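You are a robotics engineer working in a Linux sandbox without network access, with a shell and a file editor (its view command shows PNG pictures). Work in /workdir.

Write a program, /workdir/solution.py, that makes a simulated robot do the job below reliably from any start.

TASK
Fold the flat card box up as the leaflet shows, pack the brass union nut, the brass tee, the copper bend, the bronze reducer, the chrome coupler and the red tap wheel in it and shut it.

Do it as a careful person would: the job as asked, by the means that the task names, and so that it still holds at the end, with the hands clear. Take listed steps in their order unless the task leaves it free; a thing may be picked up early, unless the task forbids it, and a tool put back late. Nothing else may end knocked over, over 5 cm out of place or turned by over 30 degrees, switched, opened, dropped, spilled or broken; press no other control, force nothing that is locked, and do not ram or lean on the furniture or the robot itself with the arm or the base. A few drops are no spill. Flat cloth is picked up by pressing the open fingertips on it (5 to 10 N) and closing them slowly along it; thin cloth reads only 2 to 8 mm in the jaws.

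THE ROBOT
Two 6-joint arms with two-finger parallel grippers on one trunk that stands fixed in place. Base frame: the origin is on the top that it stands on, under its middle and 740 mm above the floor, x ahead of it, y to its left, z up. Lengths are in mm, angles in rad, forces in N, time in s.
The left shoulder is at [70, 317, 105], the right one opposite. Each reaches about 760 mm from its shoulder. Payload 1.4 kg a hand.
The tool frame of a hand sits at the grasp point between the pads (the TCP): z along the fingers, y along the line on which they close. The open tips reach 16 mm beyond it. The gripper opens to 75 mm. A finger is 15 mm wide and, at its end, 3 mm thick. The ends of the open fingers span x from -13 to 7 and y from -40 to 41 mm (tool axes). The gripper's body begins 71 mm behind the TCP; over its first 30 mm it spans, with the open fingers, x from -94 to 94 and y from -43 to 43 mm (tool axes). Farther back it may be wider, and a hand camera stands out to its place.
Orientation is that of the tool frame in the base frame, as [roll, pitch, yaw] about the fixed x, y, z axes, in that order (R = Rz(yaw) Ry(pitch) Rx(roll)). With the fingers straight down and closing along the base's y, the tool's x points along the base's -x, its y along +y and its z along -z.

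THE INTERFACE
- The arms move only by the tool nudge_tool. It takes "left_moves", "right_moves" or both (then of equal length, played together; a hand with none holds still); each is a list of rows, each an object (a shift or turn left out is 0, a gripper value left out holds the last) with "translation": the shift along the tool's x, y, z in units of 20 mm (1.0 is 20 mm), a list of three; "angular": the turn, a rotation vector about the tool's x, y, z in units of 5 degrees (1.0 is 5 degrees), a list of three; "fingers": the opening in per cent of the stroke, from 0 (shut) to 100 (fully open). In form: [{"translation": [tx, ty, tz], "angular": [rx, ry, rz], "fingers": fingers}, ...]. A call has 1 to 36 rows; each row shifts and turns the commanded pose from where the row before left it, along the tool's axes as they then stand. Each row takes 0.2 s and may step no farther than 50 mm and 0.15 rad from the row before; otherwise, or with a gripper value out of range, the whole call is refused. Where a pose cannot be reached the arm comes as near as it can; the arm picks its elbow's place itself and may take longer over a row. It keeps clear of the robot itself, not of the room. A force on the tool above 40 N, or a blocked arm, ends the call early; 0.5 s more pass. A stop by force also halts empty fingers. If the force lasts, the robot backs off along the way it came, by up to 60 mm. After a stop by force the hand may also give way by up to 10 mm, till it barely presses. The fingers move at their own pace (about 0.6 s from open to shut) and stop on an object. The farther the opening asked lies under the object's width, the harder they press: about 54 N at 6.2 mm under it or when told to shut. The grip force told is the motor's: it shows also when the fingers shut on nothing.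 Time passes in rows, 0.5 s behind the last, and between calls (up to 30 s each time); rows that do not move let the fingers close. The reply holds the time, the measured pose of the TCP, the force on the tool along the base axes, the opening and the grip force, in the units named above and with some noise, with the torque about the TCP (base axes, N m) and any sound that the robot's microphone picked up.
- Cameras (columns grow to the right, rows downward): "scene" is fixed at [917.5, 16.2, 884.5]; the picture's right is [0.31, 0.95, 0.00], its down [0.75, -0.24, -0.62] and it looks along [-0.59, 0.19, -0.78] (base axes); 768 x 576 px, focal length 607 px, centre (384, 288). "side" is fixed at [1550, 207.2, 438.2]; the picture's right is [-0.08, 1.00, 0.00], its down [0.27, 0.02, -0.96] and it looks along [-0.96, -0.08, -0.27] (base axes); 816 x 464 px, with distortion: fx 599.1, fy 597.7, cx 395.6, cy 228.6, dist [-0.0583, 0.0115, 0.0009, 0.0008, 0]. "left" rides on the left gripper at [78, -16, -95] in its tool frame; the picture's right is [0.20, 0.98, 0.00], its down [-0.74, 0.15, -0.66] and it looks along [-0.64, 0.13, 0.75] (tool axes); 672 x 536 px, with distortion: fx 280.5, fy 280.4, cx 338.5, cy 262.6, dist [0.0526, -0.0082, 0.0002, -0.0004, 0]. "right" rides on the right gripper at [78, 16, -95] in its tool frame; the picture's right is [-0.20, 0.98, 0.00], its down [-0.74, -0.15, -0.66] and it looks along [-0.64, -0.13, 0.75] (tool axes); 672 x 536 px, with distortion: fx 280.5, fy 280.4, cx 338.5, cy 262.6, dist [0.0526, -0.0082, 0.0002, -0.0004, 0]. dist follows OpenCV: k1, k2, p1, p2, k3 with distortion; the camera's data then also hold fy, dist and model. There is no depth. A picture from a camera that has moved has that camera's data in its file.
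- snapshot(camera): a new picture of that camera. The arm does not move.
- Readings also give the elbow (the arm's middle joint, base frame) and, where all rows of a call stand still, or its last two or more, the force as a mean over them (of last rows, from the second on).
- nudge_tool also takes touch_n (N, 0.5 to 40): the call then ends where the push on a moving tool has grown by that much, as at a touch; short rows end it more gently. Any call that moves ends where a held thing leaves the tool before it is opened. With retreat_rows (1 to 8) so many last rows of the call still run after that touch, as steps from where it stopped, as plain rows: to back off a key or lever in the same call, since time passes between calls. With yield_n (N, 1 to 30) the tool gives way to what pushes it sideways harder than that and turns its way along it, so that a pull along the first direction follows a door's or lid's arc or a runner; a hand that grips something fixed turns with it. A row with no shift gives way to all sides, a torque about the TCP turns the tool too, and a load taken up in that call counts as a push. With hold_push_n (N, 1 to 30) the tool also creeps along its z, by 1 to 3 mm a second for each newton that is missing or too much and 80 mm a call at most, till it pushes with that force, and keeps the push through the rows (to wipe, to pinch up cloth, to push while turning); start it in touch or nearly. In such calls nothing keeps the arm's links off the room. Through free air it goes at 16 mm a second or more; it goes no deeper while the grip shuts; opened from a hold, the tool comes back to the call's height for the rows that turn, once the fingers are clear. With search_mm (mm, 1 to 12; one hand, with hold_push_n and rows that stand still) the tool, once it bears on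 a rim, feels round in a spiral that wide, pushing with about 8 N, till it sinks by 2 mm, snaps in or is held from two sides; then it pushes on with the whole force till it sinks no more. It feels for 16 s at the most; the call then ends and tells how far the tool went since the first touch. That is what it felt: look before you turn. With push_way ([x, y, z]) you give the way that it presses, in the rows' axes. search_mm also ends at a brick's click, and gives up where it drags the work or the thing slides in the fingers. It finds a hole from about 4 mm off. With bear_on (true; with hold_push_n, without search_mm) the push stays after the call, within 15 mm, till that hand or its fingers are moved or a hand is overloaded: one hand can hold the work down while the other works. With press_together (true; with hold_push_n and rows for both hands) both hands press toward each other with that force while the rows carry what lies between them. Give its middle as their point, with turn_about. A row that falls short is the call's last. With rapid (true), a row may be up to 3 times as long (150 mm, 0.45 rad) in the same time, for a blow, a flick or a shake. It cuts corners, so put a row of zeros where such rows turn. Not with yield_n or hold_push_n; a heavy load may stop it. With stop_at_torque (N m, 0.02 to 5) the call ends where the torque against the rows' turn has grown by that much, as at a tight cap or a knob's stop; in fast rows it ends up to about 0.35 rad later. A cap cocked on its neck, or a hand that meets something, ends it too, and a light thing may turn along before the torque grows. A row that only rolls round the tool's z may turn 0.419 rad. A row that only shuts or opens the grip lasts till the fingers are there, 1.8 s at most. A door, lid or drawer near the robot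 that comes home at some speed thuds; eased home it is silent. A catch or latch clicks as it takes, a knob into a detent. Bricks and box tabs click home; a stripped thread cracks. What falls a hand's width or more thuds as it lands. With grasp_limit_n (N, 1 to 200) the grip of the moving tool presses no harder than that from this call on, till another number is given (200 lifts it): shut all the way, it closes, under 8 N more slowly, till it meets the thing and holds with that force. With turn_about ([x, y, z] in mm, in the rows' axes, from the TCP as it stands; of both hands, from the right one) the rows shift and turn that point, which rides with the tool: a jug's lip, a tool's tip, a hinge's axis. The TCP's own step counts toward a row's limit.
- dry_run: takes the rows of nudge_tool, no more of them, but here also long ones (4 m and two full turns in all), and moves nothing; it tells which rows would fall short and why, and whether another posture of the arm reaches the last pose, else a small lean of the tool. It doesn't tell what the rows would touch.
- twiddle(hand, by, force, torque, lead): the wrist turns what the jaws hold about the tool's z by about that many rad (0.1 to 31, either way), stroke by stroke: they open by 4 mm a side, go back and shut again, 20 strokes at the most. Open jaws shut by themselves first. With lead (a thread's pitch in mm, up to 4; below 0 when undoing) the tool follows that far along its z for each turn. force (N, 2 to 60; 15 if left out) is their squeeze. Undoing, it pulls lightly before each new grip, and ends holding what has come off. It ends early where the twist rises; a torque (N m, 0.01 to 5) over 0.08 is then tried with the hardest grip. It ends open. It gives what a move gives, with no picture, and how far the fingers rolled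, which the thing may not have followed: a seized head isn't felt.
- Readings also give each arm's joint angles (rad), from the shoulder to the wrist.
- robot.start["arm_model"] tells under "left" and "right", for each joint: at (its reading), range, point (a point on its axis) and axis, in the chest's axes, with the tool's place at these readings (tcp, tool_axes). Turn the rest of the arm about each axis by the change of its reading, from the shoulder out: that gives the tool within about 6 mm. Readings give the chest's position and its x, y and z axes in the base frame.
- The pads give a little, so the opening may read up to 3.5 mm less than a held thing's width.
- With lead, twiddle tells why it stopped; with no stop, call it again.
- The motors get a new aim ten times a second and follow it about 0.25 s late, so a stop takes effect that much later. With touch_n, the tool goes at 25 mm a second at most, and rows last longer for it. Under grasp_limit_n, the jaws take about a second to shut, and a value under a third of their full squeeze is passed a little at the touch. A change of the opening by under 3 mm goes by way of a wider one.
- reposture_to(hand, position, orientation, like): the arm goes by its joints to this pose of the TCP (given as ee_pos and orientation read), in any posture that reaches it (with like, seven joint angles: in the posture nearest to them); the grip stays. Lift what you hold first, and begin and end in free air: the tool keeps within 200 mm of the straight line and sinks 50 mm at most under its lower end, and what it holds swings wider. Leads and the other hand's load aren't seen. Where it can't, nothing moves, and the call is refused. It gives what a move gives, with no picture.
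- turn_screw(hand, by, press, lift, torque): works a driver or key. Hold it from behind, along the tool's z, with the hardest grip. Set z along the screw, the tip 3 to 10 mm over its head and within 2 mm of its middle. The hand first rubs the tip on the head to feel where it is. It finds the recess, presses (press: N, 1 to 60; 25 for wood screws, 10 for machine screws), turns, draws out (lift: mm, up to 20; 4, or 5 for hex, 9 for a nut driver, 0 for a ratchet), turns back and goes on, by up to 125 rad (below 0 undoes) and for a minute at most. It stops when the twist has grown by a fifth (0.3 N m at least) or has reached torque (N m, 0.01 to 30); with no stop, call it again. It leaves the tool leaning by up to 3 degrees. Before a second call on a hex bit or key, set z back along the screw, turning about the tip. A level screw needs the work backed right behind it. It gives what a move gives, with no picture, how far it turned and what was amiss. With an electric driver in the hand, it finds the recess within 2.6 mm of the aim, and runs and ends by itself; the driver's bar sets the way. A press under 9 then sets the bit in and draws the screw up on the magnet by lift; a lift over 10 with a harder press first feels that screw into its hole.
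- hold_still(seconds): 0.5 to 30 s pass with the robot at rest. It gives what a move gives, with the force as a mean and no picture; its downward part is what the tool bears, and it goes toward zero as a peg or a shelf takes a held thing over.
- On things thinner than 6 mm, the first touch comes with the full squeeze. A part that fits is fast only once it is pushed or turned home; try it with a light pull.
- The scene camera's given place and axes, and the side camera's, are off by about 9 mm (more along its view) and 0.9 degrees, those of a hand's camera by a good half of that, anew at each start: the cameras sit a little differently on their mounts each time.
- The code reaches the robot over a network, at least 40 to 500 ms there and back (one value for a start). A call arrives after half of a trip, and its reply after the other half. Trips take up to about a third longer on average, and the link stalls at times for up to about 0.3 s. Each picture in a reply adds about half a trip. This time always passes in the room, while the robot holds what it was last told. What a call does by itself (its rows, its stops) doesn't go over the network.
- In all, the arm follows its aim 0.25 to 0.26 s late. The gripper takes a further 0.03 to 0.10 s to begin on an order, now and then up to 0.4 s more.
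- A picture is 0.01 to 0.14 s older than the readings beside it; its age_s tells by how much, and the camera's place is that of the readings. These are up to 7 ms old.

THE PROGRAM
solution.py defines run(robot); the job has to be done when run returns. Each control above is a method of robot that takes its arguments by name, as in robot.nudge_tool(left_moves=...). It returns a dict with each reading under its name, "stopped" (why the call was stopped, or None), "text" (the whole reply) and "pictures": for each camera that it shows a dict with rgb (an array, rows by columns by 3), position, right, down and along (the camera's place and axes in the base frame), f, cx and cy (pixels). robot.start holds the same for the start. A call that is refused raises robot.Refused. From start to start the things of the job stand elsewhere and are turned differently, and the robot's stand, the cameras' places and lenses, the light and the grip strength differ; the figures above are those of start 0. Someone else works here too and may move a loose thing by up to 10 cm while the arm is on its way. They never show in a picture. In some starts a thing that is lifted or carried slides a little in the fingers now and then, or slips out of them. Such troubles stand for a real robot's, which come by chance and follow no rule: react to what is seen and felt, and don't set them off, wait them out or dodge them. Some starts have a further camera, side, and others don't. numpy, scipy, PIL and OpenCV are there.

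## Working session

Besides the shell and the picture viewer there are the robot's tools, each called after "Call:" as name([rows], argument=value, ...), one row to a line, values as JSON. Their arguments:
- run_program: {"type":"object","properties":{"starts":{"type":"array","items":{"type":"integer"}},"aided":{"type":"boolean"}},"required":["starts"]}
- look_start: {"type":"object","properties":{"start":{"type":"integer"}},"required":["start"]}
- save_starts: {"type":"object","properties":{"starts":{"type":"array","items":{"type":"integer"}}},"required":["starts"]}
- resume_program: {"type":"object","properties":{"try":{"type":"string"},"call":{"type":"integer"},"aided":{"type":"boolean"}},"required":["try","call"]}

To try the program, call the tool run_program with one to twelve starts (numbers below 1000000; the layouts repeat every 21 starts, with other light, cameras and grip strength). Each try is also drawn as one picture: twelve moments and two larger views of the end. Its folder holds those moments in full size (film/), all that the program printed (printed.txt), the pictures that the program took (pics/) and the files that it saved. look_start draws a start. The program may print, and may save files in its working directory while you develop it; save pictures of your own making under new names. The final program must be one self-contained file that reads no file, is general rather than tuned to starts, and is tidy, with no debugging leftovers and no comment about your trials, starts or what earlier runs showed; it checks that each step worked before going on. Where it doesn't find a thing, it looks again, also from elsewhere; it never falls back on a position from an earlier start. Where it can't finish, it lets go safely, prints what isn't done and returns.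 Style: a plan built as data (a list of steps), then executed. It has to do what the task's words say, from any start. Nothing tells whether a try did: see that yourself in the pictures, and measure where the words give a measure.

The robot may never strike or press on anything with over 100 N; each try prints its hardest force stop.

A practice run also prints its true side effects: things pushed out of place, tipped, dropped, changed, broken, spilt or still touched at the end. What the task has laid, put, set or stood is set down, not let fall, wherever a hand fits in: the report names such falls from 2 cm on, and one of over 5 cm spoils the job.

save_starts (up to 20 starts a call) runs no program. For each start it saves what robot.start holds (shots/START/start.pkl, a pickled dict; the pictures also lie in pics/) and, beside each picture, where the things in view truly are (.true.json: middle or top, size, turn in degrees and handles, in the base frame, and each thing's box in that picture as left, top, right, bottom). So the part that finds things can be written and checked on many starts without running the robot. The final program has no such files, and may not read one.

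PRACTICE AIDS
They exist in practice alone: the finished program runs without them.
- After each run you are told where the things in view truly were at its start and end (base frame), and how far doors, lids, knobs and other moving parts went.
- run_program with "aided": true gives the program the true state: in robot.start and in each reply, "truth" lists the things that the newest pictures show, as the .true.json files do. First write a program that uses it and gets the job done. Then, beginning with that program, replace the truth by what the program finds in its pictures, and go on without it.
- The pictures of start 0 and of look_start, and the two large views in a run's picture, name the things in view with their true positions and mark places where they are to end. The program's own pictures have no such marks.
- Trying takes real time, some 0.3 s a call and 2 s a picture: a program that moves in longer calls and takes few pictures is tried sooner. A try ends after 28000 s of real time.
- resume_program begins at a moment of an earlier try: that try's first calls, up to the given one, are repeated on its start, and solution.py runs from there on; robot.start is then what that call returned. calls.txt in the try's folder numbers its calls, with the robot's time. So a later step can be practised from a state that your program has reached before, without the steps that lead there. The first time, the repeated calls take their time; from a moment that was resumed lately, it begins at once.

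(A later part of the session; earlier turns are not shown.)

```bash
cd /workdir; cat src/a_core.py src/b_box.py src/e_rig.py
```

```text
"""Fold a flat mailer box, pack six fittings in it and shut it.

Lengths are in mm, forces in N and angles in degrees, except for joint angles.
The pose of a hand is that of the point between the very ends of its fingers.
The box frame lies under the middle of the box's floor: x to its right, y to its lid, z up.
The table frame lies on the table's edge: x along it, y inward.
"""
import math
import re
from collections import namedtuple
from contextlib import suppress
from itertools import combinations, product
from operator import itemgetter

import cv2
import numpy as np
from numpy.linalg import inv, norm
from scipy.optimize import least_squares
from scipy.spatial.distance import cdist
from scipy.spatial.transform import Rotation

HANDS = ("left", "right")
OTHER = {"left": "right", "right": "left"}
UP = np.array([0, 0, 1.0])


class Failed(Exception):
    """A step did not work."""


# ---------------------------------------------------------------- geometry

def sin(degrees):
    return np.sin(np.radians(degrees))


def cos(degrees):
    return np.cos(np.radians(degrees))


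def unit(v):
    v = np.asarray(v, float)
    return v / np.maximum(norm(v, axis=-1, keepdims=True), 1e-9)


def compass(way):
    return np.array([cos(way), sin(way), 0.0])


def bearing(v):
    return math.degrees(math.atan2(v[1], v[0]))


def wrap(angle, period=360):
    return (angle + period / 2) % period - period / 2


def rotation(vector):
    return cv2.Rodrigues(np.asarray(vector, float))[0]


def rotation_vector(R):
    w = np.array([R[2, 1] - R[1, 2], R[0, 2] - R[2, 0], R[1, 0] - R[0, 1]]) / 2
    c = (np.trace(R) - 1) / 2
    if norm(w) < 1e-6:
        return w if c > 0 else cv2.Rodrigues(np.ascontiguousarray(R))[0].ravel()
    return unit(w) * math.atan2(norm(w), c)


def turn(axis, degrees):
    return rotation(np.eye(3)["xyz".index(axis)] * math.radians(degrees))


def pose(position=(0, 0, 0), R=np.eye(3)):
    T = np.eye(4)
    T[:3, :3], T[:3, 3] = R, position
    return T


def shift(x=0, y=0, z=0):
    return pose([x, y, z])


def planar(x, y, yaw):
    return pose([x, y, 0], turn("z", yaw))


def yaw_of(T):
    return bearing(T[:3, 0])


def about(point, R):
    return pose(np.asarray(point) - R @ point, R)


def small_motion(x):
    """The pose for a shift in mm and a rotation vector in degrees."""
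    return pose(x[:3], rotation(np.radians(x[3:])))


def apply(T, points):
    return np.asarray(points, float) @ T[:3, :3].T + T[:3, 3]


def blend(A, B, t):
    R = rotation(rotation_vector(B[:3, :3] @ A[:3, :3].T) * t) @ A[:3, :3]
    return pose(A[:3, 3] * (1 - t) + B[:3, 3] * t, R)


def strides(A, B, step, angle):
    """How many strides of that length and that angle (rad) lie between two poses."""
    return max(norm(A[:3, 3] - B[:3, 3]) / step, norm(rotation_vector(A[:3, :3].T @ B[:3, :3])) / angle)


def upright(heading, pitch=0):
    """Fingers down, the camera looking along heading, the tips ahead of the wrist by pitch."""
    return turn("z", heading) @ turn("y", -pitch) @ np.diag([-1.0, 1, -1])


def leaning(heading, way, amount):
    """As upright, but with the fingers pointing toward the compass direction way by amount."""
    return rotation(math.radians(amount) * compass(way - 90)) @ upright(heading)


def pointing(z, x):
    """The fingers point along z, and the camera's side faces x as nearly as it can."""
    z = unit(z)
    x = unit(x - z * np.dot(x, z))
    return np.c_[x, np.cross(z, x), z]


# ---------------------------------------------------------------- the arms

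TIP = shift(z=16)
JOINTS = [0, 1, 3, 4, 5, 6]
STIFFNESS = np.array([80, 80, 80, 10, 10, 10.0])                # N m per rad
STICTION = np.radians([0.36, 0.8, 0.8, 0.5, 0.4, 0.45])         # how far a joint trails its aim
LINK_MASS = np.array([1.4, 1.0, 0.45, 0.4, 0.7])
FINGER_BALLS = np.array([(-2, 2, -3, 7), (-5, 3, -13, 11), (-11, 5, -26, 16), (-20, 7, -44, 25), (-30, 9, -64, 34.0)])
HAND_BALLS = np.array([(x, y, -95, 36.0) for x in (-20, -70) for y in (-20, 20)]
                      + [(-44, 0, -140, 36), (-44, 0, -190, 38)])

# An arm's errors: joint offsets, sag per N m of weight, its foot's shift and tilt, its camera's shift and turn.
ERROR_MEAN = np.r_[np.zeros(6), 0, 0.08, 0.3, 0.45, 0.8, 0.4, np.zeros(11)]
ERROR_SPREAD = np.r_[[2.5] * 6, 0.01, 0.08, 0.2, 0.3, 0.5, 0.5, 8, 8, 4, 0.4, 0.4, 3, 3, 6, [0.5] * 3]


def reading(reply, hand):
    roll, pitch, yaw = np.degrees(reply[hand + "_orientation"])
    return pose(reply[hand + "_ee_pos"], turn("z", yaw) @ turn("y", pitch) @ turn("x", roll))


def camera_pose(picture):
    u, _, v = np.linalg.svd(np.array([picture["right"], picture["down"], picture["along"]], float).T)
    return pose(picture["position"], u @ v)


class Arm:
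    """Kinematics of one arm, its measured errors, and what its soft joints were last told."""

    def __init__(self, name, start):
        model, chest = start["arm_model"][name], np.array(start["chest position"])
        self.name = name
        self.zero = np.array(model["at"])[JOINTS]
        self.axes = unit(np.array(model["axis"])[JOINTS])
        self.points = np.array(model["point"])[JOINTS] + chest
        self.limits = np.array(model["range"])[JOINTS]
        u, _, v = np.linalg.svd(np.array(model["tool_axes"]).T)
        self.tool = pose(np.array(model["tcp"]) + chest, u @ v)
        self.mount = inv(reading(start, name) @ TIP) @ camera_pose(start["pictures"][name])
        self.foot = self.points[0] * [1, 1, 0]
        self.errors = ERROR_MEAN.copy()
        self.told = self.tool.copy()
        self.goal, self.push, self.drag = self.zero.copy(), np.zeros(3), np.zeros(6)

    def chain(self, q):
        """The TCP as the motors reckon it, and the joints' axes and places."""
        T, axes, points = np.eye(4), np.empty((6, 3)), np.empty((6, 3))
        for i, angle in enumerate(q - self.zero):
            axes[i], points[i] = T[:3, :3] @ self.axes[i], apply(T, self.points[i])
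            T = T @ about(self.points[i], rotation(self.axes[i] * angle))
        return T @ self.tool, axes, points

    def weight_torque(self, q):
        T, axes, p = self.chain(q)
        centres = np.vstack([(p[1:4] + p[2:5]) / 2, p[5], apply(T, [-40, 0, -90])])
        borne = LINK_MASS * (np.arange(1, 6) >= np.arange(6)[:, None])
        lever = ((centres - p[:, None]) * borne[..., None]).sum(1)
        return 9.81e-3 * (lever[:, 0] * axes[:, 1] - lever[:, 1] * axes[:, 0])

    def true_chain(self, q, errors=None):
        e = self.errors if errors is None else errors
        T, axes, points = self.chain(q + np.radians(e[:6] + e[6:12] * self.weight_torque(q)))
        return small_motion(np.r_[e[12:17], 0]) @ T @ TIP, axes, points + e[12:15]

    def tip(self, q, errors=None):
        return self.true_chain(q, errors)[0]

    def true_mount(self, errors=None):
        return self.mount @ small_motion((self.errors if errors is None else errors)[17:])

    def balls(self, q, width):
        """Balls (x, y, z, radius) that cover the arm and its hand; the last one is the camera."""
        T, axes, p = self.true_chain(q)
        finger = FINGER_BALLS + [0, width / 2, 0, 0]
        hand = np.vstack([finger, finger * [1, -1, 1, 1], HAND_BALLS, [*self.mount[:3, 3] - [0, 0, 8], 24]])
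        hand[:, :3] = apply(T, hand[:, :3])
        forearm = p[3] + 0.97 * rotation(0.24 * axes[2]) @ (p[2] - p[3])
        motor = axes[4] if self.name == "left" else -axes[4]
        links = np.vstack([np.linspace(p[0], p[1], 2), np.linspace(p[1], p[2], 7),
                           np.linspace(forearm, p[3], 7), np.linspace(p[3], p[4], 2), p[4] + 55 * motor])
        return np.vstack([np.c_[links, np.full(len(links), 38)], hand])

    def ideal_joints(self, T):
        wrist = apply(T, [-44, 0, -182.2]) - self.points[0]
        azimuth = math.atan2(wrist[1], wrist[0])
        R = rotation([0, 0, -azimuth]) @ T[:3, :3]
        pitch, side = math.atan2(R[0, 2], R[2, 2]) % (2 * np.pi), math.asin(np.clip(R[1, 2], -1, 1))
        x = math.hypot(wrist[0], wrist[1]) - 20 - 74 * math.sin(pitch)
        z = wrist[2] - 40.9 - 74 * math.cos(pitch)
        upper, lower = 264, 252.3
        bend = math.acos(np.clip((x * x + z * z - upper ** 2 - lower ** 2) / (2 * upper * lower), -1, 1))
        shoulder = math.atan2(x, z) - math.atan2(lower * math.sin(bend), upper + lower * math.cos(bend))
        elbow = bend + 0.2402
        R = rotation([side, 0, 0]) @ rotation([0, -pitch, 0]) @ R
        k = 1 if self.name == "right" else -1
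        return np.array([k * azimuth, shoulder, elbow, pitch - shoulder - elbow,
                         np.pi / 2 - k * side, k * math.atan2(R[1, 0], R[0, 0])])

    def solve(self, T):
        """Joints for a pose, and by how much they miss it; the hand tilts outward where it must."""
        low, high = self.limits[:, 0] + 0.03, self.limits[:, 1] - 0.03
        across = compass(bearing(T[:3, 3] - self.foot) - 90)
        for tilt in np.arange(0, 45, 0.5):
            aim = pose(T[:3, 3], rotation(across * math.radians(tilt)) @ T[:3, :3])
            q = self.ideal_joints(aim)
            if q[3] > high[3] + 0.15 or q[2] < 0.3:
                continue
            for _ in range(4):
                q = self.ideal_joints(aim @ inv(self.tip(q)) @ self.chain(q)[0] @ TIP)
            if q[3] <= high[3] - 0.02 and q[2] > 0.55:
                break
        q = np.clip(q, low, high)
        return q, strides(self.tip(q), T, 1, math.radians(1))

    def swing(self, start, end):
        """Even steps from one set of joints to another, each short enough for a row."""
        places = [self.chain(q)[0] for q in np.linspace(start, end, 5)]
        n = math.ceil(4 * max(strides(A, B, 42, 0.13) for A, B in zip(places, places[1:])))
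        return list(np.linspace(start, end, max(n, 1) + 1)[1:])

    def force_for(self, q, distance):
        """The push that would shift the free fingertips by that vector."""
        T, axes, points = self.true_chain(q)
        levers = np.cross(axes, T[:3, 3] - points)
        return np.linalg.solve(levers.T @ (levers / STIFFNESS[:, None]) / 1000, distance)

    def mind(self, q):
        """Where friction has left a free joint off its aim, pull it the way that it has to go."""
        if not self.push.any():
            self.drag = np.where(abs(self.goal - q) > STICTION / 2, np.sign(self.goal - q), self.drag)

    def row(self, q, push):
        """The row that brings the joints to q while the fingertips push with that force."""
        T, axes, points = self.true_chain(q)
        self.drag = np.clip(self.drag + (q - self.goal) / math.radians(0.15), -1, 1)
        self.goal, self.push = q, push
        torque = np.cross(axes, T[:3, 3] - points) @ push / 1000
        move = inv(self.told) @ self.chain(q + self.drag * STICTION + torque / STIFFNESS)[0]
        move = blend(np.eye(4), move, 1 / max(1, strides(np.eye(4), move, 49, 0.148)))
        self.told = self.told @ move
        return {"translation": (move[:3, 3] / 20).tolist(),
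                "angular": (np.degrees(rotation_vector(move[:3, :3])) / 5).tolist()}
# ---------------------------------------------------------------- the box

CARD = 3.0
Panel = namedtuple("Panel", "parent hinge axis outline")


def mirrored(outline):
    return [(-x, y) for x, y in outline[::-1]]


def whole(right_half):
    return right_half + mirrored(right_half)


def pair(name, parent, hinge, axis, outline):
    """A panel on the right and its mirror image on the left."""
    return {"right " + name: Panel(parent.replace("*", "right"), hinge, axis, outline),
            "left " + name: Panel(parent.replace("*", "left"), (-hinge[0], hinge[1]),
                                  (axis[0], -axis[1]), mirrored(outline))}


PANELS = {
    "floor": Panel(None, None, None, whole([(96.5, -69.2), (96.5, 68.9)])),
    **pair("side", "floor", (96.5, 0), (0, -1), [(96.5, -66.5), (141.6, -66.5), (141.6, 66.5), (96.5, 66.5)]),
    **pair("front ear", "* side", (0, -65.8), (-1, 0),
           [(99.8, -65.8), (99.8, -123.4), (129.5, -123.4), (139.4, -104), (139.4, -65.8)]),
    **pair("back ear", "* side", (0, 65.8), (1, 0),
           [(100, 65.8), (139.9, 65.8), (139.9, 100), (130, 118.8), (100, 118.8)]),
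    "front wall": Panel("floor", (0, -69.2), (-1, 0), whole([(97.5, -114.3), (97.5, -69.2)])),
    "wall top": Panel("front wall", (0, -114.3), (-1, 0), whole([(96.5, -121), (96.5, -114.3)])),
    "inner wall": Panel("wall top", (0, -121), (-1, 0), whole(
        [(36, -162.4), (36, -165.4), (70, -165.4), (70, -162.4), (90.5, -162.4), (93.5, -121)])),
    "back wall": Panel("floor", (0, 68.9), (1, 0), whole([(96.7, 68.9), (96.7, 113.9)])),
    "lid": Panel("back wall", (0, 113.9), (1, 0), whole([(91.8, 113.9), (91.8, 241.9)])),
    **pair("wing", "lid", (91.8, 0), (0, -1),
           [(91.8, 119), (98, 121), (109, 130), (122, 146), (129.5, 161), (129.5, 221), (93.5, 236), (91.8, 236)]),
    "flap": Panel("lid", (0, 241.9), (1, 0), whole([(87, 241.9), (77.5, 280)])),
}
SLOT = [(34.7, -63.9), (34.7, -59.5), (71.5, -59.5), (71.5, -63.9)]


def panel_poses(angles):
    """Where each panel lies in the box frame when the creases are folded by these angles."""
    poses = {}
    for name, panel in PANELS.items():
        poses[name] = np.eye(4)
        if panel.parent:
            R = rotation(math.radians(angles.get(name, 0)) * np.array([*panel.axis, 0.0]))
            poses[name] = poses[panel.parent] @ about([*panel.hinge, CARD / 2], R)
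    return poses


def carried_by(name):
    """A panel and all that hang on it."""
    return [name] + [n for child, p in PANELS.items() if p.parent == name for n in carried_by(child)]


def within(outline, points):
    a = np.array(outline, float)
    b = np.roll(a, -1, 0)
    x, y = points[:, :1], points[:, 1:2]
    spans = (a[:, 1] > y) != (b[:, 1] > y)
    slope = (b[:, 0] - a[:, 0]) / np.where(b[:, 1] == a[:, 1], 1, b[:, 1] - a[:, 1])
    return (spans & (x < a[:, 0] + (y - a[:, 1]) * slope)).sum(1) % 2 == 1


def rim_of(name, spacing=4):
    """Points along a panel's rim, the way along it with the card on the left, and the crease each lies on."""
    points, along = [], []
    for outline in [PANELS[name].outline] + ([SLOT, mirrored(SLOT)] if name == "floor" else []):
        for a, b in zip(np.array(outline), np.roll(outline, -1, 0)):
            n = int(norm(b - a) / spacing + 0.3)
            points += [[*(a + (b - a) * (i + 0.5) / n), CARD / 2] for i in range(n)]
            along += [unit([*(b - a), 0])] * n
    points, along = np.array(points), np.array(along)
    crease = np.full(len(points), "", object)
    for other, panel in PANELS.items():
        if name == panel.parent or other == PANELS[name].parent:
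            crease[within(panel.outline, points + np.cross(along, UP))] = other if name == panel.parent else name
    return points, along, crease


RIMS = {name: rim_of(name) for name in PANELS}


def card_points(angles):
    """Points all over the card, in the box frame."""
    return np.vstack([apply(T, RIMS[name][0][::3] * k + RIMS[name][0].mean(0) * (1 - k))
                      for name, T in panel_poses(angles).items() for k in ((1, 0.7, 0.4) if name == "lid" else (1,))])


def behind_card(points, eye, poses):
    """Which points the panels at these poses hide from the eye."""
    hidden = np.zeros(len(points), bool)
    for name, T in poses.items():
        local = apply(inv(T), np.vstack([eye, points])) - [0, 0, CARD / 2]
        a, b = local[0], local[1:]
        beyond = np.flatnonzero(b[:, 2] * np.sign(a[2]) < -0.5)
        crossing = a + (b[beyond] - a) * (a[2] / (a[2] - b[beyond, 2:]))
        hidden[beyond] |= within(PANELS[name].outline, crossing)
    return hidden


def visible_edges(view, frame, angles, panels=PANELS):
    """Those panels' edges that the view shows: points, ways along them, and which lie level on top."""
    poses, eye = panel_poses(angles), apply(inv(frame), view.pose[:3, 3])
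    found = []
    for name in panels:
        points, along, crease = RIMS[name]
        T = poses[name]
        face = apply(T, points + UP * math.copysign(CARD / 2, apply(inv(T), eye)[2] - CARD / 2))
        keep = np.array([not c or c in panels and abs(angles.get(c, 0)) > 35 for c in crease])
        keep &= ~behind_card(face, eye, {n: P for n, P in poses.items() if n != name})
        found.append((face[keep], along[keep] @ T[:3, :3].T, (crease[keep] == "") & (T[2, 2] > 0.95)))
    points, along, level = (np.concatenate(part) for part in zip(*found))
    keep = view.shows(apply(frame, points))
    return points[keep], along[keep], level[keep]
# ---------------------------------------------------------------- moving

NO_PUSH = np.zeros(3)
FULL_SQUEEZE = 200
FARTHEST_BACK = -0.6        # a shoulder that leans back more swings the elbow out behind the robot
TRUNK = np.array([(0, 0, 15, 55), (0, 0, 45, 55), (0, 0, 90, 42)] + [(-0.4 * t, 0, 90 + t, 28) for t in range(30, 400, 30)])


def gap(balls, others):
    return (cdist(balls[:, :3], others[:, :3]) - balls[:, 3:] - others[:, 3]).min()


class Rig:
    """The two arms and what is known of the box. Poses and pushes are given in the box frame."""

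    def __init__(self, robot):
        self.robot, self.reply, self.sounds = robot, robot.start, ""
        self.arms = {hand: Arm(hand, robot.start) for hand in HANDS}
        self.scene = camera_pose(robot.start["pictures"]["scene"])
        self.box, self.table, self.angles = np.eye(4), None, {}
        self.sightings, self.placements, self.fittings, self.missed = [], [], {}, []
        self.holder, self.pinching = None, False
        self.carrying = None        # the pose in which the left hand took the fitting that it holds

    def joints(self, hand):
        return np.array(self.reply[hand + "_joint angles"])[JOINTS]

    def width(self, hand):
        return self.reply[hand + "_gripper_width"]

    def at(self, hand):
        return inv(self.box) @ self.arms[hand].tip(self.joints(hand))

    def aim(self, hand):
        return inv(self.box) @ self.arms[hand].tip(self.arms[hand].goal)

    def balls(self, hand):
        return self.arms[hand].balls(self.joints(hand), self.width(hand))

    def call(self, tool, **arguments):
        reply = getattr(self.robot, tool)(**arguments)
        self.sounds += " ".join(re.findall(r"heard:.*", reply["text"]))
        if tool != "snapshot":
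            self.reply = reply
        return reply

    def wait(self, seconds):
        self.call("hold_still", seconds=seconds)

    def view(self, camera):
        picture = self.call("snapshot", camera=camera)["pictures"][camera]
        balls = np.vstack([TRUNK] + [self.balls(hand)[:-1 if hand == camera else None] for hand in HANDS])
        if camera == "scene":
            return View(picture, self.scene, balls)
        arm = self.arms[camera]
        creep = inv(reading(self.reply, camera) @ TIP @ arm.mount) @ camera_pose(picture)
        return View(picture, arm.tip(self.joints(camera)) @ arm.true_mount() @ creep, balls)

    def resync(self):
        """After a stop the commanded poses are not known; command each arm to where it is."""
        for hand, arm in self.arms.items():
            arm.told = reading(self.reply, hand)
            with suppress(self.robot.Refused):
                self.call("reposture_to", hand=hand, position=self.reply[hand + "_ee_pos"],
                          orientation=self.reply[hand + "_orientation"], like=self.reply[hand + "_joint angles"])

    def play(self, paths, widths, squeeze=None):
        """Run lists of (joints, push) together; a width is an opening or a pair (from, to)."""
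        count, done = max(map(len, paths.values()), default=0), 0
        for hand in paths:
            self.arms[hand].mind(self.joints(hand))
        while done < count:
            moves = {"grasp_limit_n": squeeze} if squeeze else {}
            for hand, path in paths.items():
                moves[hand + "_moves"] = rows = []
                for i in range(done, min(done + 36, count)):
                    rows.append(self.arms[hand].row(*path[min(i, len(path) - 1)]))
                    if hand in widths:
                        rows[-1]["fingers"] = float(np.interp(i + 1, [0, count], np.resize(widths[hand], 2))) / 0.75
            try:
                text, stop = itemgetter("text", "stopped")(self.call("nudge_tool", **moves))
            except self.robot.Refused as refusal:
                text = stop = str(refusal)
            if not stop and "out of reach" not in text:
                done += 36
                continue
            self.resync()
            if "left the tool" not in text or self.carrying is not None:
                for hand, arm in self.arms.items():
                    arm.goal, arm.push = self.joints(hand), NO_PUSH
                raise Failed(stop or "an arm could not reach its pose")
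            self.play({hand: [(arm.goal, arm.push)] * 3 for hand, arm in self.arms.items() if hand not in paths}, {})
            row = re.search(r"row (\d+)", text)
            done += (int(row[1]) if row else len(rows)) - 1
            count = max(count, done + 3)

    def move(self, step=30, angle=0.1, grip=None, squeeze=None, **ways):
        """Move hands together in straight lines, each through a list of poses or (pose, push)."""
        lines = {}
        for hand, way in ways.items():
            way = [p if isinstance(p, tuple) else (p, NO_PUSH) for p in (way if isinstance(way, list) else [way])]
            lines[hand] = [(self.box @ self.aim(hand), self.arms[hand].push)]
            lines[hand] += [(self.box @ T, self.box[:3, :3] @ push) for T, push in way]
        paths = {hand: [] for hand in ways}
        for k in range(1, max(map(len, lines.values()))):
            legs = {hand: (line[min(k, len(line)) - 1], line[min(k, len(line) - 1)]) for hand, line in lines.items()}
            n = max(math.ceil(strides(A, B, step, angle) + norm(g - f) / 3 - 1e-6) for (A, f), (B, g) in legs.values())
            for hand, ((A, f), (B, g)) in legs.items():
                for t in np.linspace(0, 1, max(n, 1) + 1)[1:]:
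                    paths[hand].append((self.arms[hand].solve(blend(A, B, t))[0], f + (g - f) * t))
        self.play(paths, grip or {}, squeeze)

    def follow(self, hand, stages, step, most):
        """Move through (pose, push) stages, and make up with so many newtons at most for what the hand lags."""
        arm, R, extra = self.arms[hand], self.box[:3, :3], np.zeros(3)
        for T, push in stages:
            self.move(step=step, **{hand: (T, push + extra)})
            lag = (T - self.at(hand))[:3, 3]
            if norm(lag) > 22:
                raise Failed(f"the {hand} hand is stuck")
            extra = extra + 0.7 * arm.force_for(arm.goal, R @ lag) @ R
            extra *= most / max(norm(extra), most)

    def grip(self, hand, width):
        self.play({hand: [(self.arms[hand].goal, self.arms[hand].push)]}, {hand: width})

    def robot_gap(self, hand, balls):
        """The least room between an arm's balls and the trunk, the other arm or its own upper arm."""
        own = np.vstack([[*self.arms[hand].foot + 40 * UP, 45], balls[:9] + [0, 0, 0, 5]])
        return min(gap(balls, TRUNK), gap(balls, self.balls(OTHER[hand])) - 15, gap(balls[19:], own))

    def crowding(self, hand, path, width):
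        """How much a path of the joints crowds the robot, the box and the table; 0 if it is clear."""
        card = np.pad(apply(self.box, card_points(self.angles)), [(0, 0), (0, 1)])
        total = 0
        for q in path:
            balls = self.arms[hand].balls(q, width)
            gaps = [self.robot_gap(hand, balls), gap(balls, card)]
            if self.table is not None:
                _, inland, height = apply(inv(self.table), balls[19:, :3]).T
                gaps.append((np.hypot(np.minimum(inland, 0), np.maximum(height, 0)) - balls[19:, 3]).min() - 10)
            gaps.append(20 + 250 * (q[1] - FARTHEST_BACK))
            total += sum(max(20 - room, 0) ** 2 for room in gaps)
        return total

    def travel(self, hand, goal, width):
        """Swing a hand by its joints to a pose, by the way that keeps clearest of everything."""
        arm = self.arms[hand]
        start, end = arm.tip(arm.goal), self.box @ goal
        routes = [[]] + [[shift(z=up) @ start, shift(z=max(start[2, 3] + up - end[2, 3], 30)) @ end] for up in (40, 90)]
        routes += [[shift(z=up) @ start] for up in (40, 90)] + [[shift(z=up) @ end] for up in (50, 110)]
        routes += [[start @ shift(z=-50), end @ shift(z=-50)]]
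        routes += [[pose([*start[:2, 3], high], start[:3, :3]), pose([*end[:2, 3], high], end[:3, :3])]
                   for high in (130, 180)]
        best = None
        for route in routes:
            path = [arm.goal]
            for T in route + [end]:
                path += arm.swing(path[-1], arm.solve(T)[0])
            crowding = self.crowding(hand, path[1:-1], max(width, self.width(hand)) if len(path) < 6 else width)
            if best is None or crowding + 15 * len(path) < best[0]:
                best = crowding + 15 * len(path), path
            if crowding < 20:
                break
        self.play({hand: [(q, NO_PUSH) for q in best[1][1:]]}, {hand: width})

    def lift_off(self, hand, height=60):
        """Ease a hand's push and take it straight up."""
        self.move(**{hand: [self.aim(hand), shift(z=height) @ self.aim(hand)]})
```

```bash
cd /workdir; cat src/h_walls.py src/y_plan.py src/x_recover.py
```

```text
# ---------------------------------------------------------------- folding the walls

SIGN = {"left": -1, "right": 1}
FRONT_HINGE = np.array([0, -69.2, CARD / 2])


def rays(way, angle):
    """For a panel that lay flat toward way and is raised by angle: the way out along it, and its inner normal."""
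    return cos(angle) * compass(way) + sin(angle) * UP, cos(angle) * UP - sin(angle) * compass(way)


def let_go_of_card(rig):
    if rig.pinching:
        rig.move(grip={"right": 32}, right=pose([*rig.at("right")[:2, 3], PINCH[2, 3]], PINCH[:3, :3]))
    if rig.holder:
        rig.lift_off(rig.holder, 70)
    rig.holder, rig.pinching = None, False


def hold_down(rig, hand, place, R, force):
    """Press shut fingers on the card at the table's edge, so that the other hand can work on it."""
    spot = pose([*place, CARD], R)
    if rig.holder == hand:
        way = [rig.aim(hand), shift(z=12) @ rig.aim(hand), shift(z=12) @ spot]
    else:
        if rig.holder:
            other = rig.holder
            let_go_of_card(rig)
            rig.travel(other, LOOKOUTS[OTHER[other] + " flank"][1], 0)
        rig.travel(hand, shift(z=65) @ spot, 0)
        if not locate(rig, [rig.view(h) for h in HANDS]) or not at_edge(rig, 2.5):
            bring_to_edge(rig)
            rig.travel(hand, shift(z=65) @ spot, 0)
        way = [shift(z=3) @ spot]
    rig.move(**{hand: way + [(spot, -force * UP)]})
    rig.holder = hand


def raise_side(rig, side):
    """Get a finger under the overhanging end of a side and fold it well past upright, since it springs back."""
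    s, hand, way, opening = SIGN[side], OTHER[side], 90 - 90 * SIGN[side], 38

    def stage(angle):
        slant = np.clip(angle, 45, 85)
        (out, normal), (shaft, across) = rays(way, angle), rays(way, slant)
        tip = np.array([s * 96.5, np.interp(angle, [20, 90], [-58, -45]), CARD / 2])
        tip += 45 * out - 22 * shaft if angle <= 45 else np.interp(angle, [45, 90, 135], [23, 27, 32]) * out
        tip -= np.interp(angle, [90, 135], [1.5, 3]) * normal
        push = normal * np.interp(angle, [0, 5, 10, 20, 45, 80, 95, 135], [0, 2, 3.5, 4, 4, 5, 6.5, 7.5])
        push -= out * np.interp(angle, [0, 5, 10, 20, 30, 45, 90, 135], [0, 3, 5, 4, 2.5, 0, 0, -3])
        R = leaning(-90, way + 180, 90 - slant) @ turn("y", -22 if s > 0 else -5)
        return pose(tip + across * opening / 2, R), push

    hold_down(rig, side, (-15 * s, 10), leaning(-80, 0, 33) if s > 0 else leaning(-90, -140, 33), 24)
    first = max(rig.angles.get(side + " side", 0) - 15, 0)
    start = stage(first)[0]
    entry = start @ shift(z=-45) if first else shift(x=30 * s) @ start
    rig.travel(hand, shift(20 * s, -5, 55) @ entry, opening)
    rig.move(step=15, **{hand: [entry, start]})
    rig.move(step=7, **{hand: [start] + [stage(a) for a in (3, 5, 8, *range(10, 46, 5)) if a > first]})
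    rig.follow(hand, [stage(a) for a in (45, 65, 85, 105, 120, 132, 141, 141) if a > first], 10, 4)
    rig.wait(1.5)
    rig.move(step=12, **{hand: [stage(a)[0] for a in (115, 95, 80)] + [stage(80)[0] @ shift(z=-45)]})


def fold_ear(rig, side, end):
    """Sweep an ear of a raised side inward with shut fingers; end is -1 at the front and 1 at the back."""
    s, hand = SIGN[side], OTHER[side]

    def stage(angle, height=None):
        R, radius, stand_off, low = leaning(90 * end, 0, np.interp(angle, [30, 90], [27, 8])), 35, 7, 16
        force = np.interp(angle, [-20, 0, 20, 90, 150, 170], [0, 2, 1.5, 1, 1.5, 2.5])
        if s > 0:
            pitch = np.interp(angle, [90, 160], [38, 15]) if end > 0 else 20
            R = leaning(-90, 180, np.interp(angle, [40, 110], [30, 0])) @ turn("y", -pitch)
            radius = 37 if end > 0 else np.interp(angle, [40, 110], [44, 38])
            stand_off = np.interp(angle, [40, 90, 130], [7, 10 if end > 0 else 13, 8.5])
            low = 16 if end > 0 else np.interp(angle, [40, 90], [16, 22])
        out, normal = np.array([[-sin(angle), cos(angle), 0], [-cos(angle), -sin(angle), 0]]) * [s, end, 1]
        hinge = np.array([s * np.interp(angle, [0, 90, 150], [96, 99, 102]), 65.8 * end, height or low])
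        return pose(hinge + radius * out - stand_off * normal, R), force * normal

    if rig.holder != side or rig.aim(side)[1, 3] > 12 or abs(rig.aim(side)[0, 3] + 15) < 8:
        hold_down(rig, side, *(((-45, 0), leaning(-80, 0, 30)) if s > 0 else ((10, 10), leaning(-90, -140, 30))), 19)
    first = max(rig.angles.get(f"{side} {'back' if end > 0 else 'front'} ear", 0) - 40, -40)
    rig.travel(hand, stage(first, 75)[0], 0)
    rig.move(step=25, **{hand: stage(first)[0]})
    last = 160 + 20 * end
    rig.follow(hand, [stage(a) for a in (*range(-20, last + 1, 20), last) if a > first], 10, 3)
    rig.wait(1)
    back = [stage(135), stage(110), stage(100, 70)] if end > 0 else [stage(105), stage(95, 70)]
    rig.move(step=15, **{hand: [T for T, _ in back]})


def straighten_side(rig, side):
    """Push a side back up that has leant outward while its ears were folded."""
    s, hand = SIGN[side], OTHER[side]
    R = leaning(-90, 180, 6) @ turn("y", -20) if s > 0 else leaning(-90, 0, 8)
    rig.travel(hand, pose([135 * s, 0, 70], R), 0)
    rig.move(step=20, **{hand: [pose([x * s, 0, z], R) for x, z in ((135, 25), (105, 25), (135, 70))]})


def raise_front(rig):
    """Get shut fingers under the overhanging front panels and swing them up about the floor's crease."""
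    def stage(angle):
        (out, normal), (shaft, across) = rays(-90, angle), rays(-90, np.interp(angle, [40, 90], [40, 80]))
        tip = FRONT_HINGE + [-10, 0, 0] + (93 * out - 22 * shaft if angle <= 40 else 71 * out) - 1.5 * normal - 4 * across
        push = normal * np.interp(angle, [0, 5, 15, 25, 90], [0, 2, 3.5, 2.5, 3.5])
        push -= out * np.interp(angle, [0, 5, 15, 30, 40], [0, 2, 3, 1, 0])
        return pose(tip, pointing([np.interp(angle, [40, 90], [0.55, 0.15]), 0, 0] - shaft, across)), push

    hold_down(rig, "left", (5, 22), leaning(-150, -90, 38), 24)
    start = stage(0)[0]
    rig.travel("right", pose([-170, -120, 110], leaning(-60, 30, 20)), 0)
    rig.travel("right", shift(0, -45, 40) @ start, 0)
    rig.move(step=18, right=[shift(y=-40) @ start, start])
    rig.move(step=9, right=[stage(a) for a in (3, 5, 8, *range(10, 40, 5), *range(40, 91, 10))])
    rig.wait(1)
    rig.move(step=20, right=[stage(70)[0], shift(0, -45, 10) @ stage(45)[0]])


def hold_back_wall(rig):
    if rig.holder != "left" or rig.aim("left")[1, 3] < 80:
        hold_down(rig, "left", (0, 95), leaning(-125, -90, 35), 20)


def crease_wall_top(rig):
    """Slip the jaws over the raised panels down to the wall's top crease, and roll them to break it."""
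    def stage(wall, slant, force=0, back=None):
        (out, normal), (shaft, across) = rays(-90, wall), rays(-90, slant)
        tip = FRONT_HINGE + [-30, 0, 0] + 43 * out + (1.5 * normal - 3 * across if back is None else back * shaft)
        return pose(tip, leaning(0, 90, 90 - slant) @ turn("y", -np.interp(slant, [45, 100], [25, 0]))), -force * normal

    hold_back_wall(rig)
    wall = rig.angles["front wall"]
    slant = wall + rig.angles.get("wall top", 0)
    rig.travel("right", shift(z=-12) @ stage(wall, slant, back=80)[0], 50)
    rig.move(step=15, right=[stage(wall, slant, back=70), stage(wall, slant, back=0)])
    rig.grip("right", 6)
    for stages in ([(45, 65, 4), (35, 85, 6)], [(28, 110, 6), (26, 130, 6)]):
        rig.move(step=6, angle=0.06, right=[stage(*s) for s in stages])
        rig.wait(1.5)
    rig.move(step=10, right=[stage(35, 115, 2), stage(45, 105)])
    rig.move(step=15, grip={"right": 42}, right=stage(45, 105, back=60))


def astride_front(opening, height, force=0, lean=0):
    """The outer finger lies against the upright front wall with its tip at that height, the other is inside."""
    R = leaning(0, 90, lean)
    return pose([-10, -70.7, height] + R[:, 1] * opening / 2, R), np.array([0, 1.0, -force])


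def fold_inner_wall(rig):
    """Roll the inner wall over the ears with one finger, press it down and pinch it to the front wall."""
    opening, R = 44, leaning(0, 90, 15)

    def stage(slant, wall, force):
        out, normal = rays(-90, slant)
        tip = FRONT_HINGE + [-10, 0, 0] + 45.1 * rays(-90, wall)[0] + 41.7 * out - 1.5 * normal
        return pose(tip - R[:, 1] * (opening / 2 + 3), R), force * normal

    hold_back_wall(rig)
    way = [stage(*s) for s in ((95, 42, 0), (115, 58, 1.4), (138, 70, 2.2), (156, 78, 3), (170, 84, 5))]
    rig.travel("right", shift(0, -25, 50) @ way[0][0], opening)
    rig.move(right=shift(y=-25) @ way[0][0])
    rig.move(step=6, right=way + [astride_front(opening, 35, 11, 12)])
    for force in (18, 21, 24, 26):
        # The wall drags the ears inward, where they prop it up; they spring back when it is eased.
        rig.move(step=3, grip={"right": opening}, right=astride_front(opening, 41, 2, 18))
        rig.wait(1)
        rig.move(step=6, right=astride_front(opening, 35, 10, 15))
        rig.move(step=3, grip={"right": 8}, squeeze=14, right=astride_front(opening - 6, 31, force, 15))
        rig.wait(1.5)
        if rig.at("right")[2, 3] < 25:
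            break
    else:
        raise Failed("the inner wall does not give way")
    rig.move(step=5, right=astride_front(26, 8, 10, 15))
    for _ in range(3):
        opening = rig.width("right") + 6
        rig.move(angle=0.08, grip={"right": opening}, squeeze=FULL_SQUEEZE, right=astride_front(opening - 2, 6, 5))
        rig.move(step=4, grip={"right": 8}, right=astride_front(16, 5, 8, 5))
        rig.wait(1)
        if rig.width("right") < 13:
            break


def inner_wall_down(rig):
    if rig.at("right")[2, 3] > 18 or not 7 < rig.width("right") < 13:
        return False
    rig.angles.update({"front wall": 89, "wall top": 80, "inner wall": 98, "left side": 88, "right side": 88,
                       "left front ear": 90, "right front ear": 90})
    return True


def seat_tabs(rig):
    """Drag the pinched inner wall down till its tabs catch in the slots, then press them home from above."""
    hold_back_wall(rig)
    if rig.at("right")[2, 3] > 30:
        rig.travel("right", astride_front(10, 68)[0], 34)
    for _ in range(2):
        if not tabs_clicked(rig):
            rig.grip("right", 18)
            rig.move(step=10, right=astride_front(11, 22))
            rig.grip("right", 8)
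            rig.move(right=astride_front(10, 17, 26))
            rig.wait(1.5)
            rig.move(grip={"right": 9.5}, right=astride_front(10, 12, 12))
            rig.move(right=astride_front(10, 9))
    rig.grip("right", 30)
    rig.move(step=20, right=astride_front(11, 68))
    on_top = pose([-10, -61.5, 48], upright(-90, 5))
    rig.move(angle=0.14, right=shift(z=20) @ on_top)
    rig.move(step=6, right=[shift(z=3) @ on_top, (on_top, -20 * UP)])
    rig.wait(0.5)
    rig.move(right=[on_top, shift(z=20) @ on_top])


def tabs_clicked(rig):
    return rig.sounds.count("click") >= 2


def front_locked(rig):
    return creases_stand(rig, ["left corner", "left flank", "scene"], {"front wall": (80, 89, 100)}) and tabs_clicked(rig)
# ---------------------------------------------------------------- the plan

Step = namedtuple("Step", "text action check")


def doing(function, *arguments):
    return lambda rig: function(rig, *arguments)


def showing(places, creases):
    return doing(creases_stand, places, creases)


def side_steps(side):
    places = [side + " flank", side + " corner", "scene"]
    return [Step(f"raise the {side} side", doing(raise_side, side), showing(places, {side + " side": (68, 79, 110)}))]


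def ear_steps(side):
    places = [side + " flank", side + " corner", "scene"]
    return [
        Step(f"fold in the {side} back ear", doing(fold_ear, side, 1),
             showing(places, {side + " side": (50, 68, 110), side + " back ear": (86, 98, 130)})),
        Step(f"fold in the {side} front ear", doing(fold_ear, side, -1),
             showing(places, {side + " side": (50, 68, 110), side + " front ear": (60, 80, 110)})),
        Step(f"set the {side} side upright", doing(straighten_side, side), showing(places, {side + " side": (70, 80, 110)})),
    ]


FRONT = ["left corner", "left flank", "scene"]
LID = ["left, scene", "by the lid", "right corner"]
PLAN = [
    Step("find the box", find_blank, doing(measured, 1)),
    Step("slide it to the table's edge", bring_to_edge, at_edge),
    Step("measure the arms against it", measure_arms, doing(measured, 2)),
    *side_steps("left"), *side_steps("right"), *ear_steps("right"), *ear_steps("left"),
    Step("raise the front wall", raise_front, showing(FRONT, {"front wall": (33, 48, 75)})),
    Step("fold the wall's top over", crease_wall_top, showing(FRONT, {"front wall": (20, 42, 75), "wall top": (38, 52, 90)})),
    Step("fold the inner wall down", fold_inner_wall, inner_wall_down),
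    Step("press its tabs into the slots", seat_tabs, front_locked),
    Step("raise the back wall and the lid", doing(lift_lid, (112, 229), 94), showing(LID, {"back wall": (24, 39, 50)})),
    Step("fold in the right wing", doing(crease_wing, "right"), showing(LID, {"back wall": (16, 29, 42), "right wing": (60, 78, 130)})),
    Step("fold in the left wing", doing(crease_wing, "left"), showing(LID, {"back wall": (16, 28, 42), "left wing": (60, 78, 130)})),
    Step("fold in the flap", crease_flap, showing(LID, {"back wall": (0, 16, 40), "flap": (44, 58, 85)})),
    Step("set the right wing upright", doing(press_wing, "right"), showing(LID, {"back wall": (0, 7, 40), "right wing": (86, 93, 130)})),
    Step("set the left wing upright", doing(press_wing, "left"), showing(LID, {"back wall": (0, 6, 40), "left wing": (86, 93, 130)})),
    Step("raise the lid again", doing(lift_lid, (70, 243), 82), showing(LID, {"back wall": (18, 28, 44)})),
    *[Step(f"pack the {name}", doing(pack, name), doing(packed, [name])) for name in FITTINGS],
    Step("see that all six are in the box", pack_the_rest, doing(packed, FITTINGS)),
    Step("swing the lid over", swing_lid, doing(lid_shows, ["over", "sprung back", "ajar"])),
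    Step("tuck the flap in", tuck_flap, doing(lid_shows, ["tucked", "shut"])),
    Step("press the lid home", press_lid, doing(lid_shows, ["shut"])),
    Step("take the hands away", clear_hands, hands_clear),
]
TRIES = 4


def carry_out(rig, step):
    """Do a step till its check passes; whether it did."""
    for _ in range(TRIES):
        try:
            step.action(rig)
            if step.check(rig):
                return True
            print(f"Not yet done: {step.text}.")
        except Failed as trouble:
            print(f"Trouble in the step '{step.text}': {trouble}.")
            back_off(rig)
            with suppress(Failed):
                if step.check(rig):
                    return True
    return False


def run(robot):
    rig = Rig(robot)
    for index, step in enumerate(PLAN):
        if not carry_out(rig, step):
            let_go(rig)
            print("Not done:", "; ".join(step.text for step in PLAN[index:]) + ".")
            return
    print("The box is folded, packed and shut.")
# ---------------------------------------------------------------- getting out of trouble

def back_off(rig):
    """Let go of the card and draw both hands out of the work; a fitting stays in the hand."""
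    if rig.width("left") < 12:
        rig.carrying = None
    for hand in HANDS:
        tip, width = rig.at(hand), rig.width(hand)
        with suppress(Failed):
            if hand == "left" and rig.carrying is not None:
                rig.move(left=shift(z=max(70 - tip[2, 3], 0)) @ tip)
            elif tip[2, 3] < 150:
                rig.move(grip={hand: min(width + 16, 75) if width > 1 else 0}, squeeze=FULL_SQUEEZE, **{hand: tip})
                out = tip @ shift(z=-50)
                rig.move(step=15, **{hand: [out, shift(z=max(100 - out[2, 3], 10)) @ out]})
    rig.holder, rig.pinching = None, False


def let_go(rig):
    """Put a fitting back that is still in the hand, and take the hands away."""
    back_off(rig)
    with suppress(Failed):
        if rig.carrying is not None:
            place = inv(rig.box) @ rig.carrying
            rig.move(left=[shift(z=60) @ place, shift(z=12) @ place, place])
            rig.carrying = None
            back_off(rig)
        clear_hands(rig)


def clear_hands(rig):
    for hand in HANDS:
        park(rig, hand, 60)


def hands_clear(rig):
    card = np.pad(apply(rig.box, card_points(rig.angles)), [(0, 0), (0, 1)])
    return all(gap(rig.balls(hand), card) > 20 for hand in HANDS)
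```

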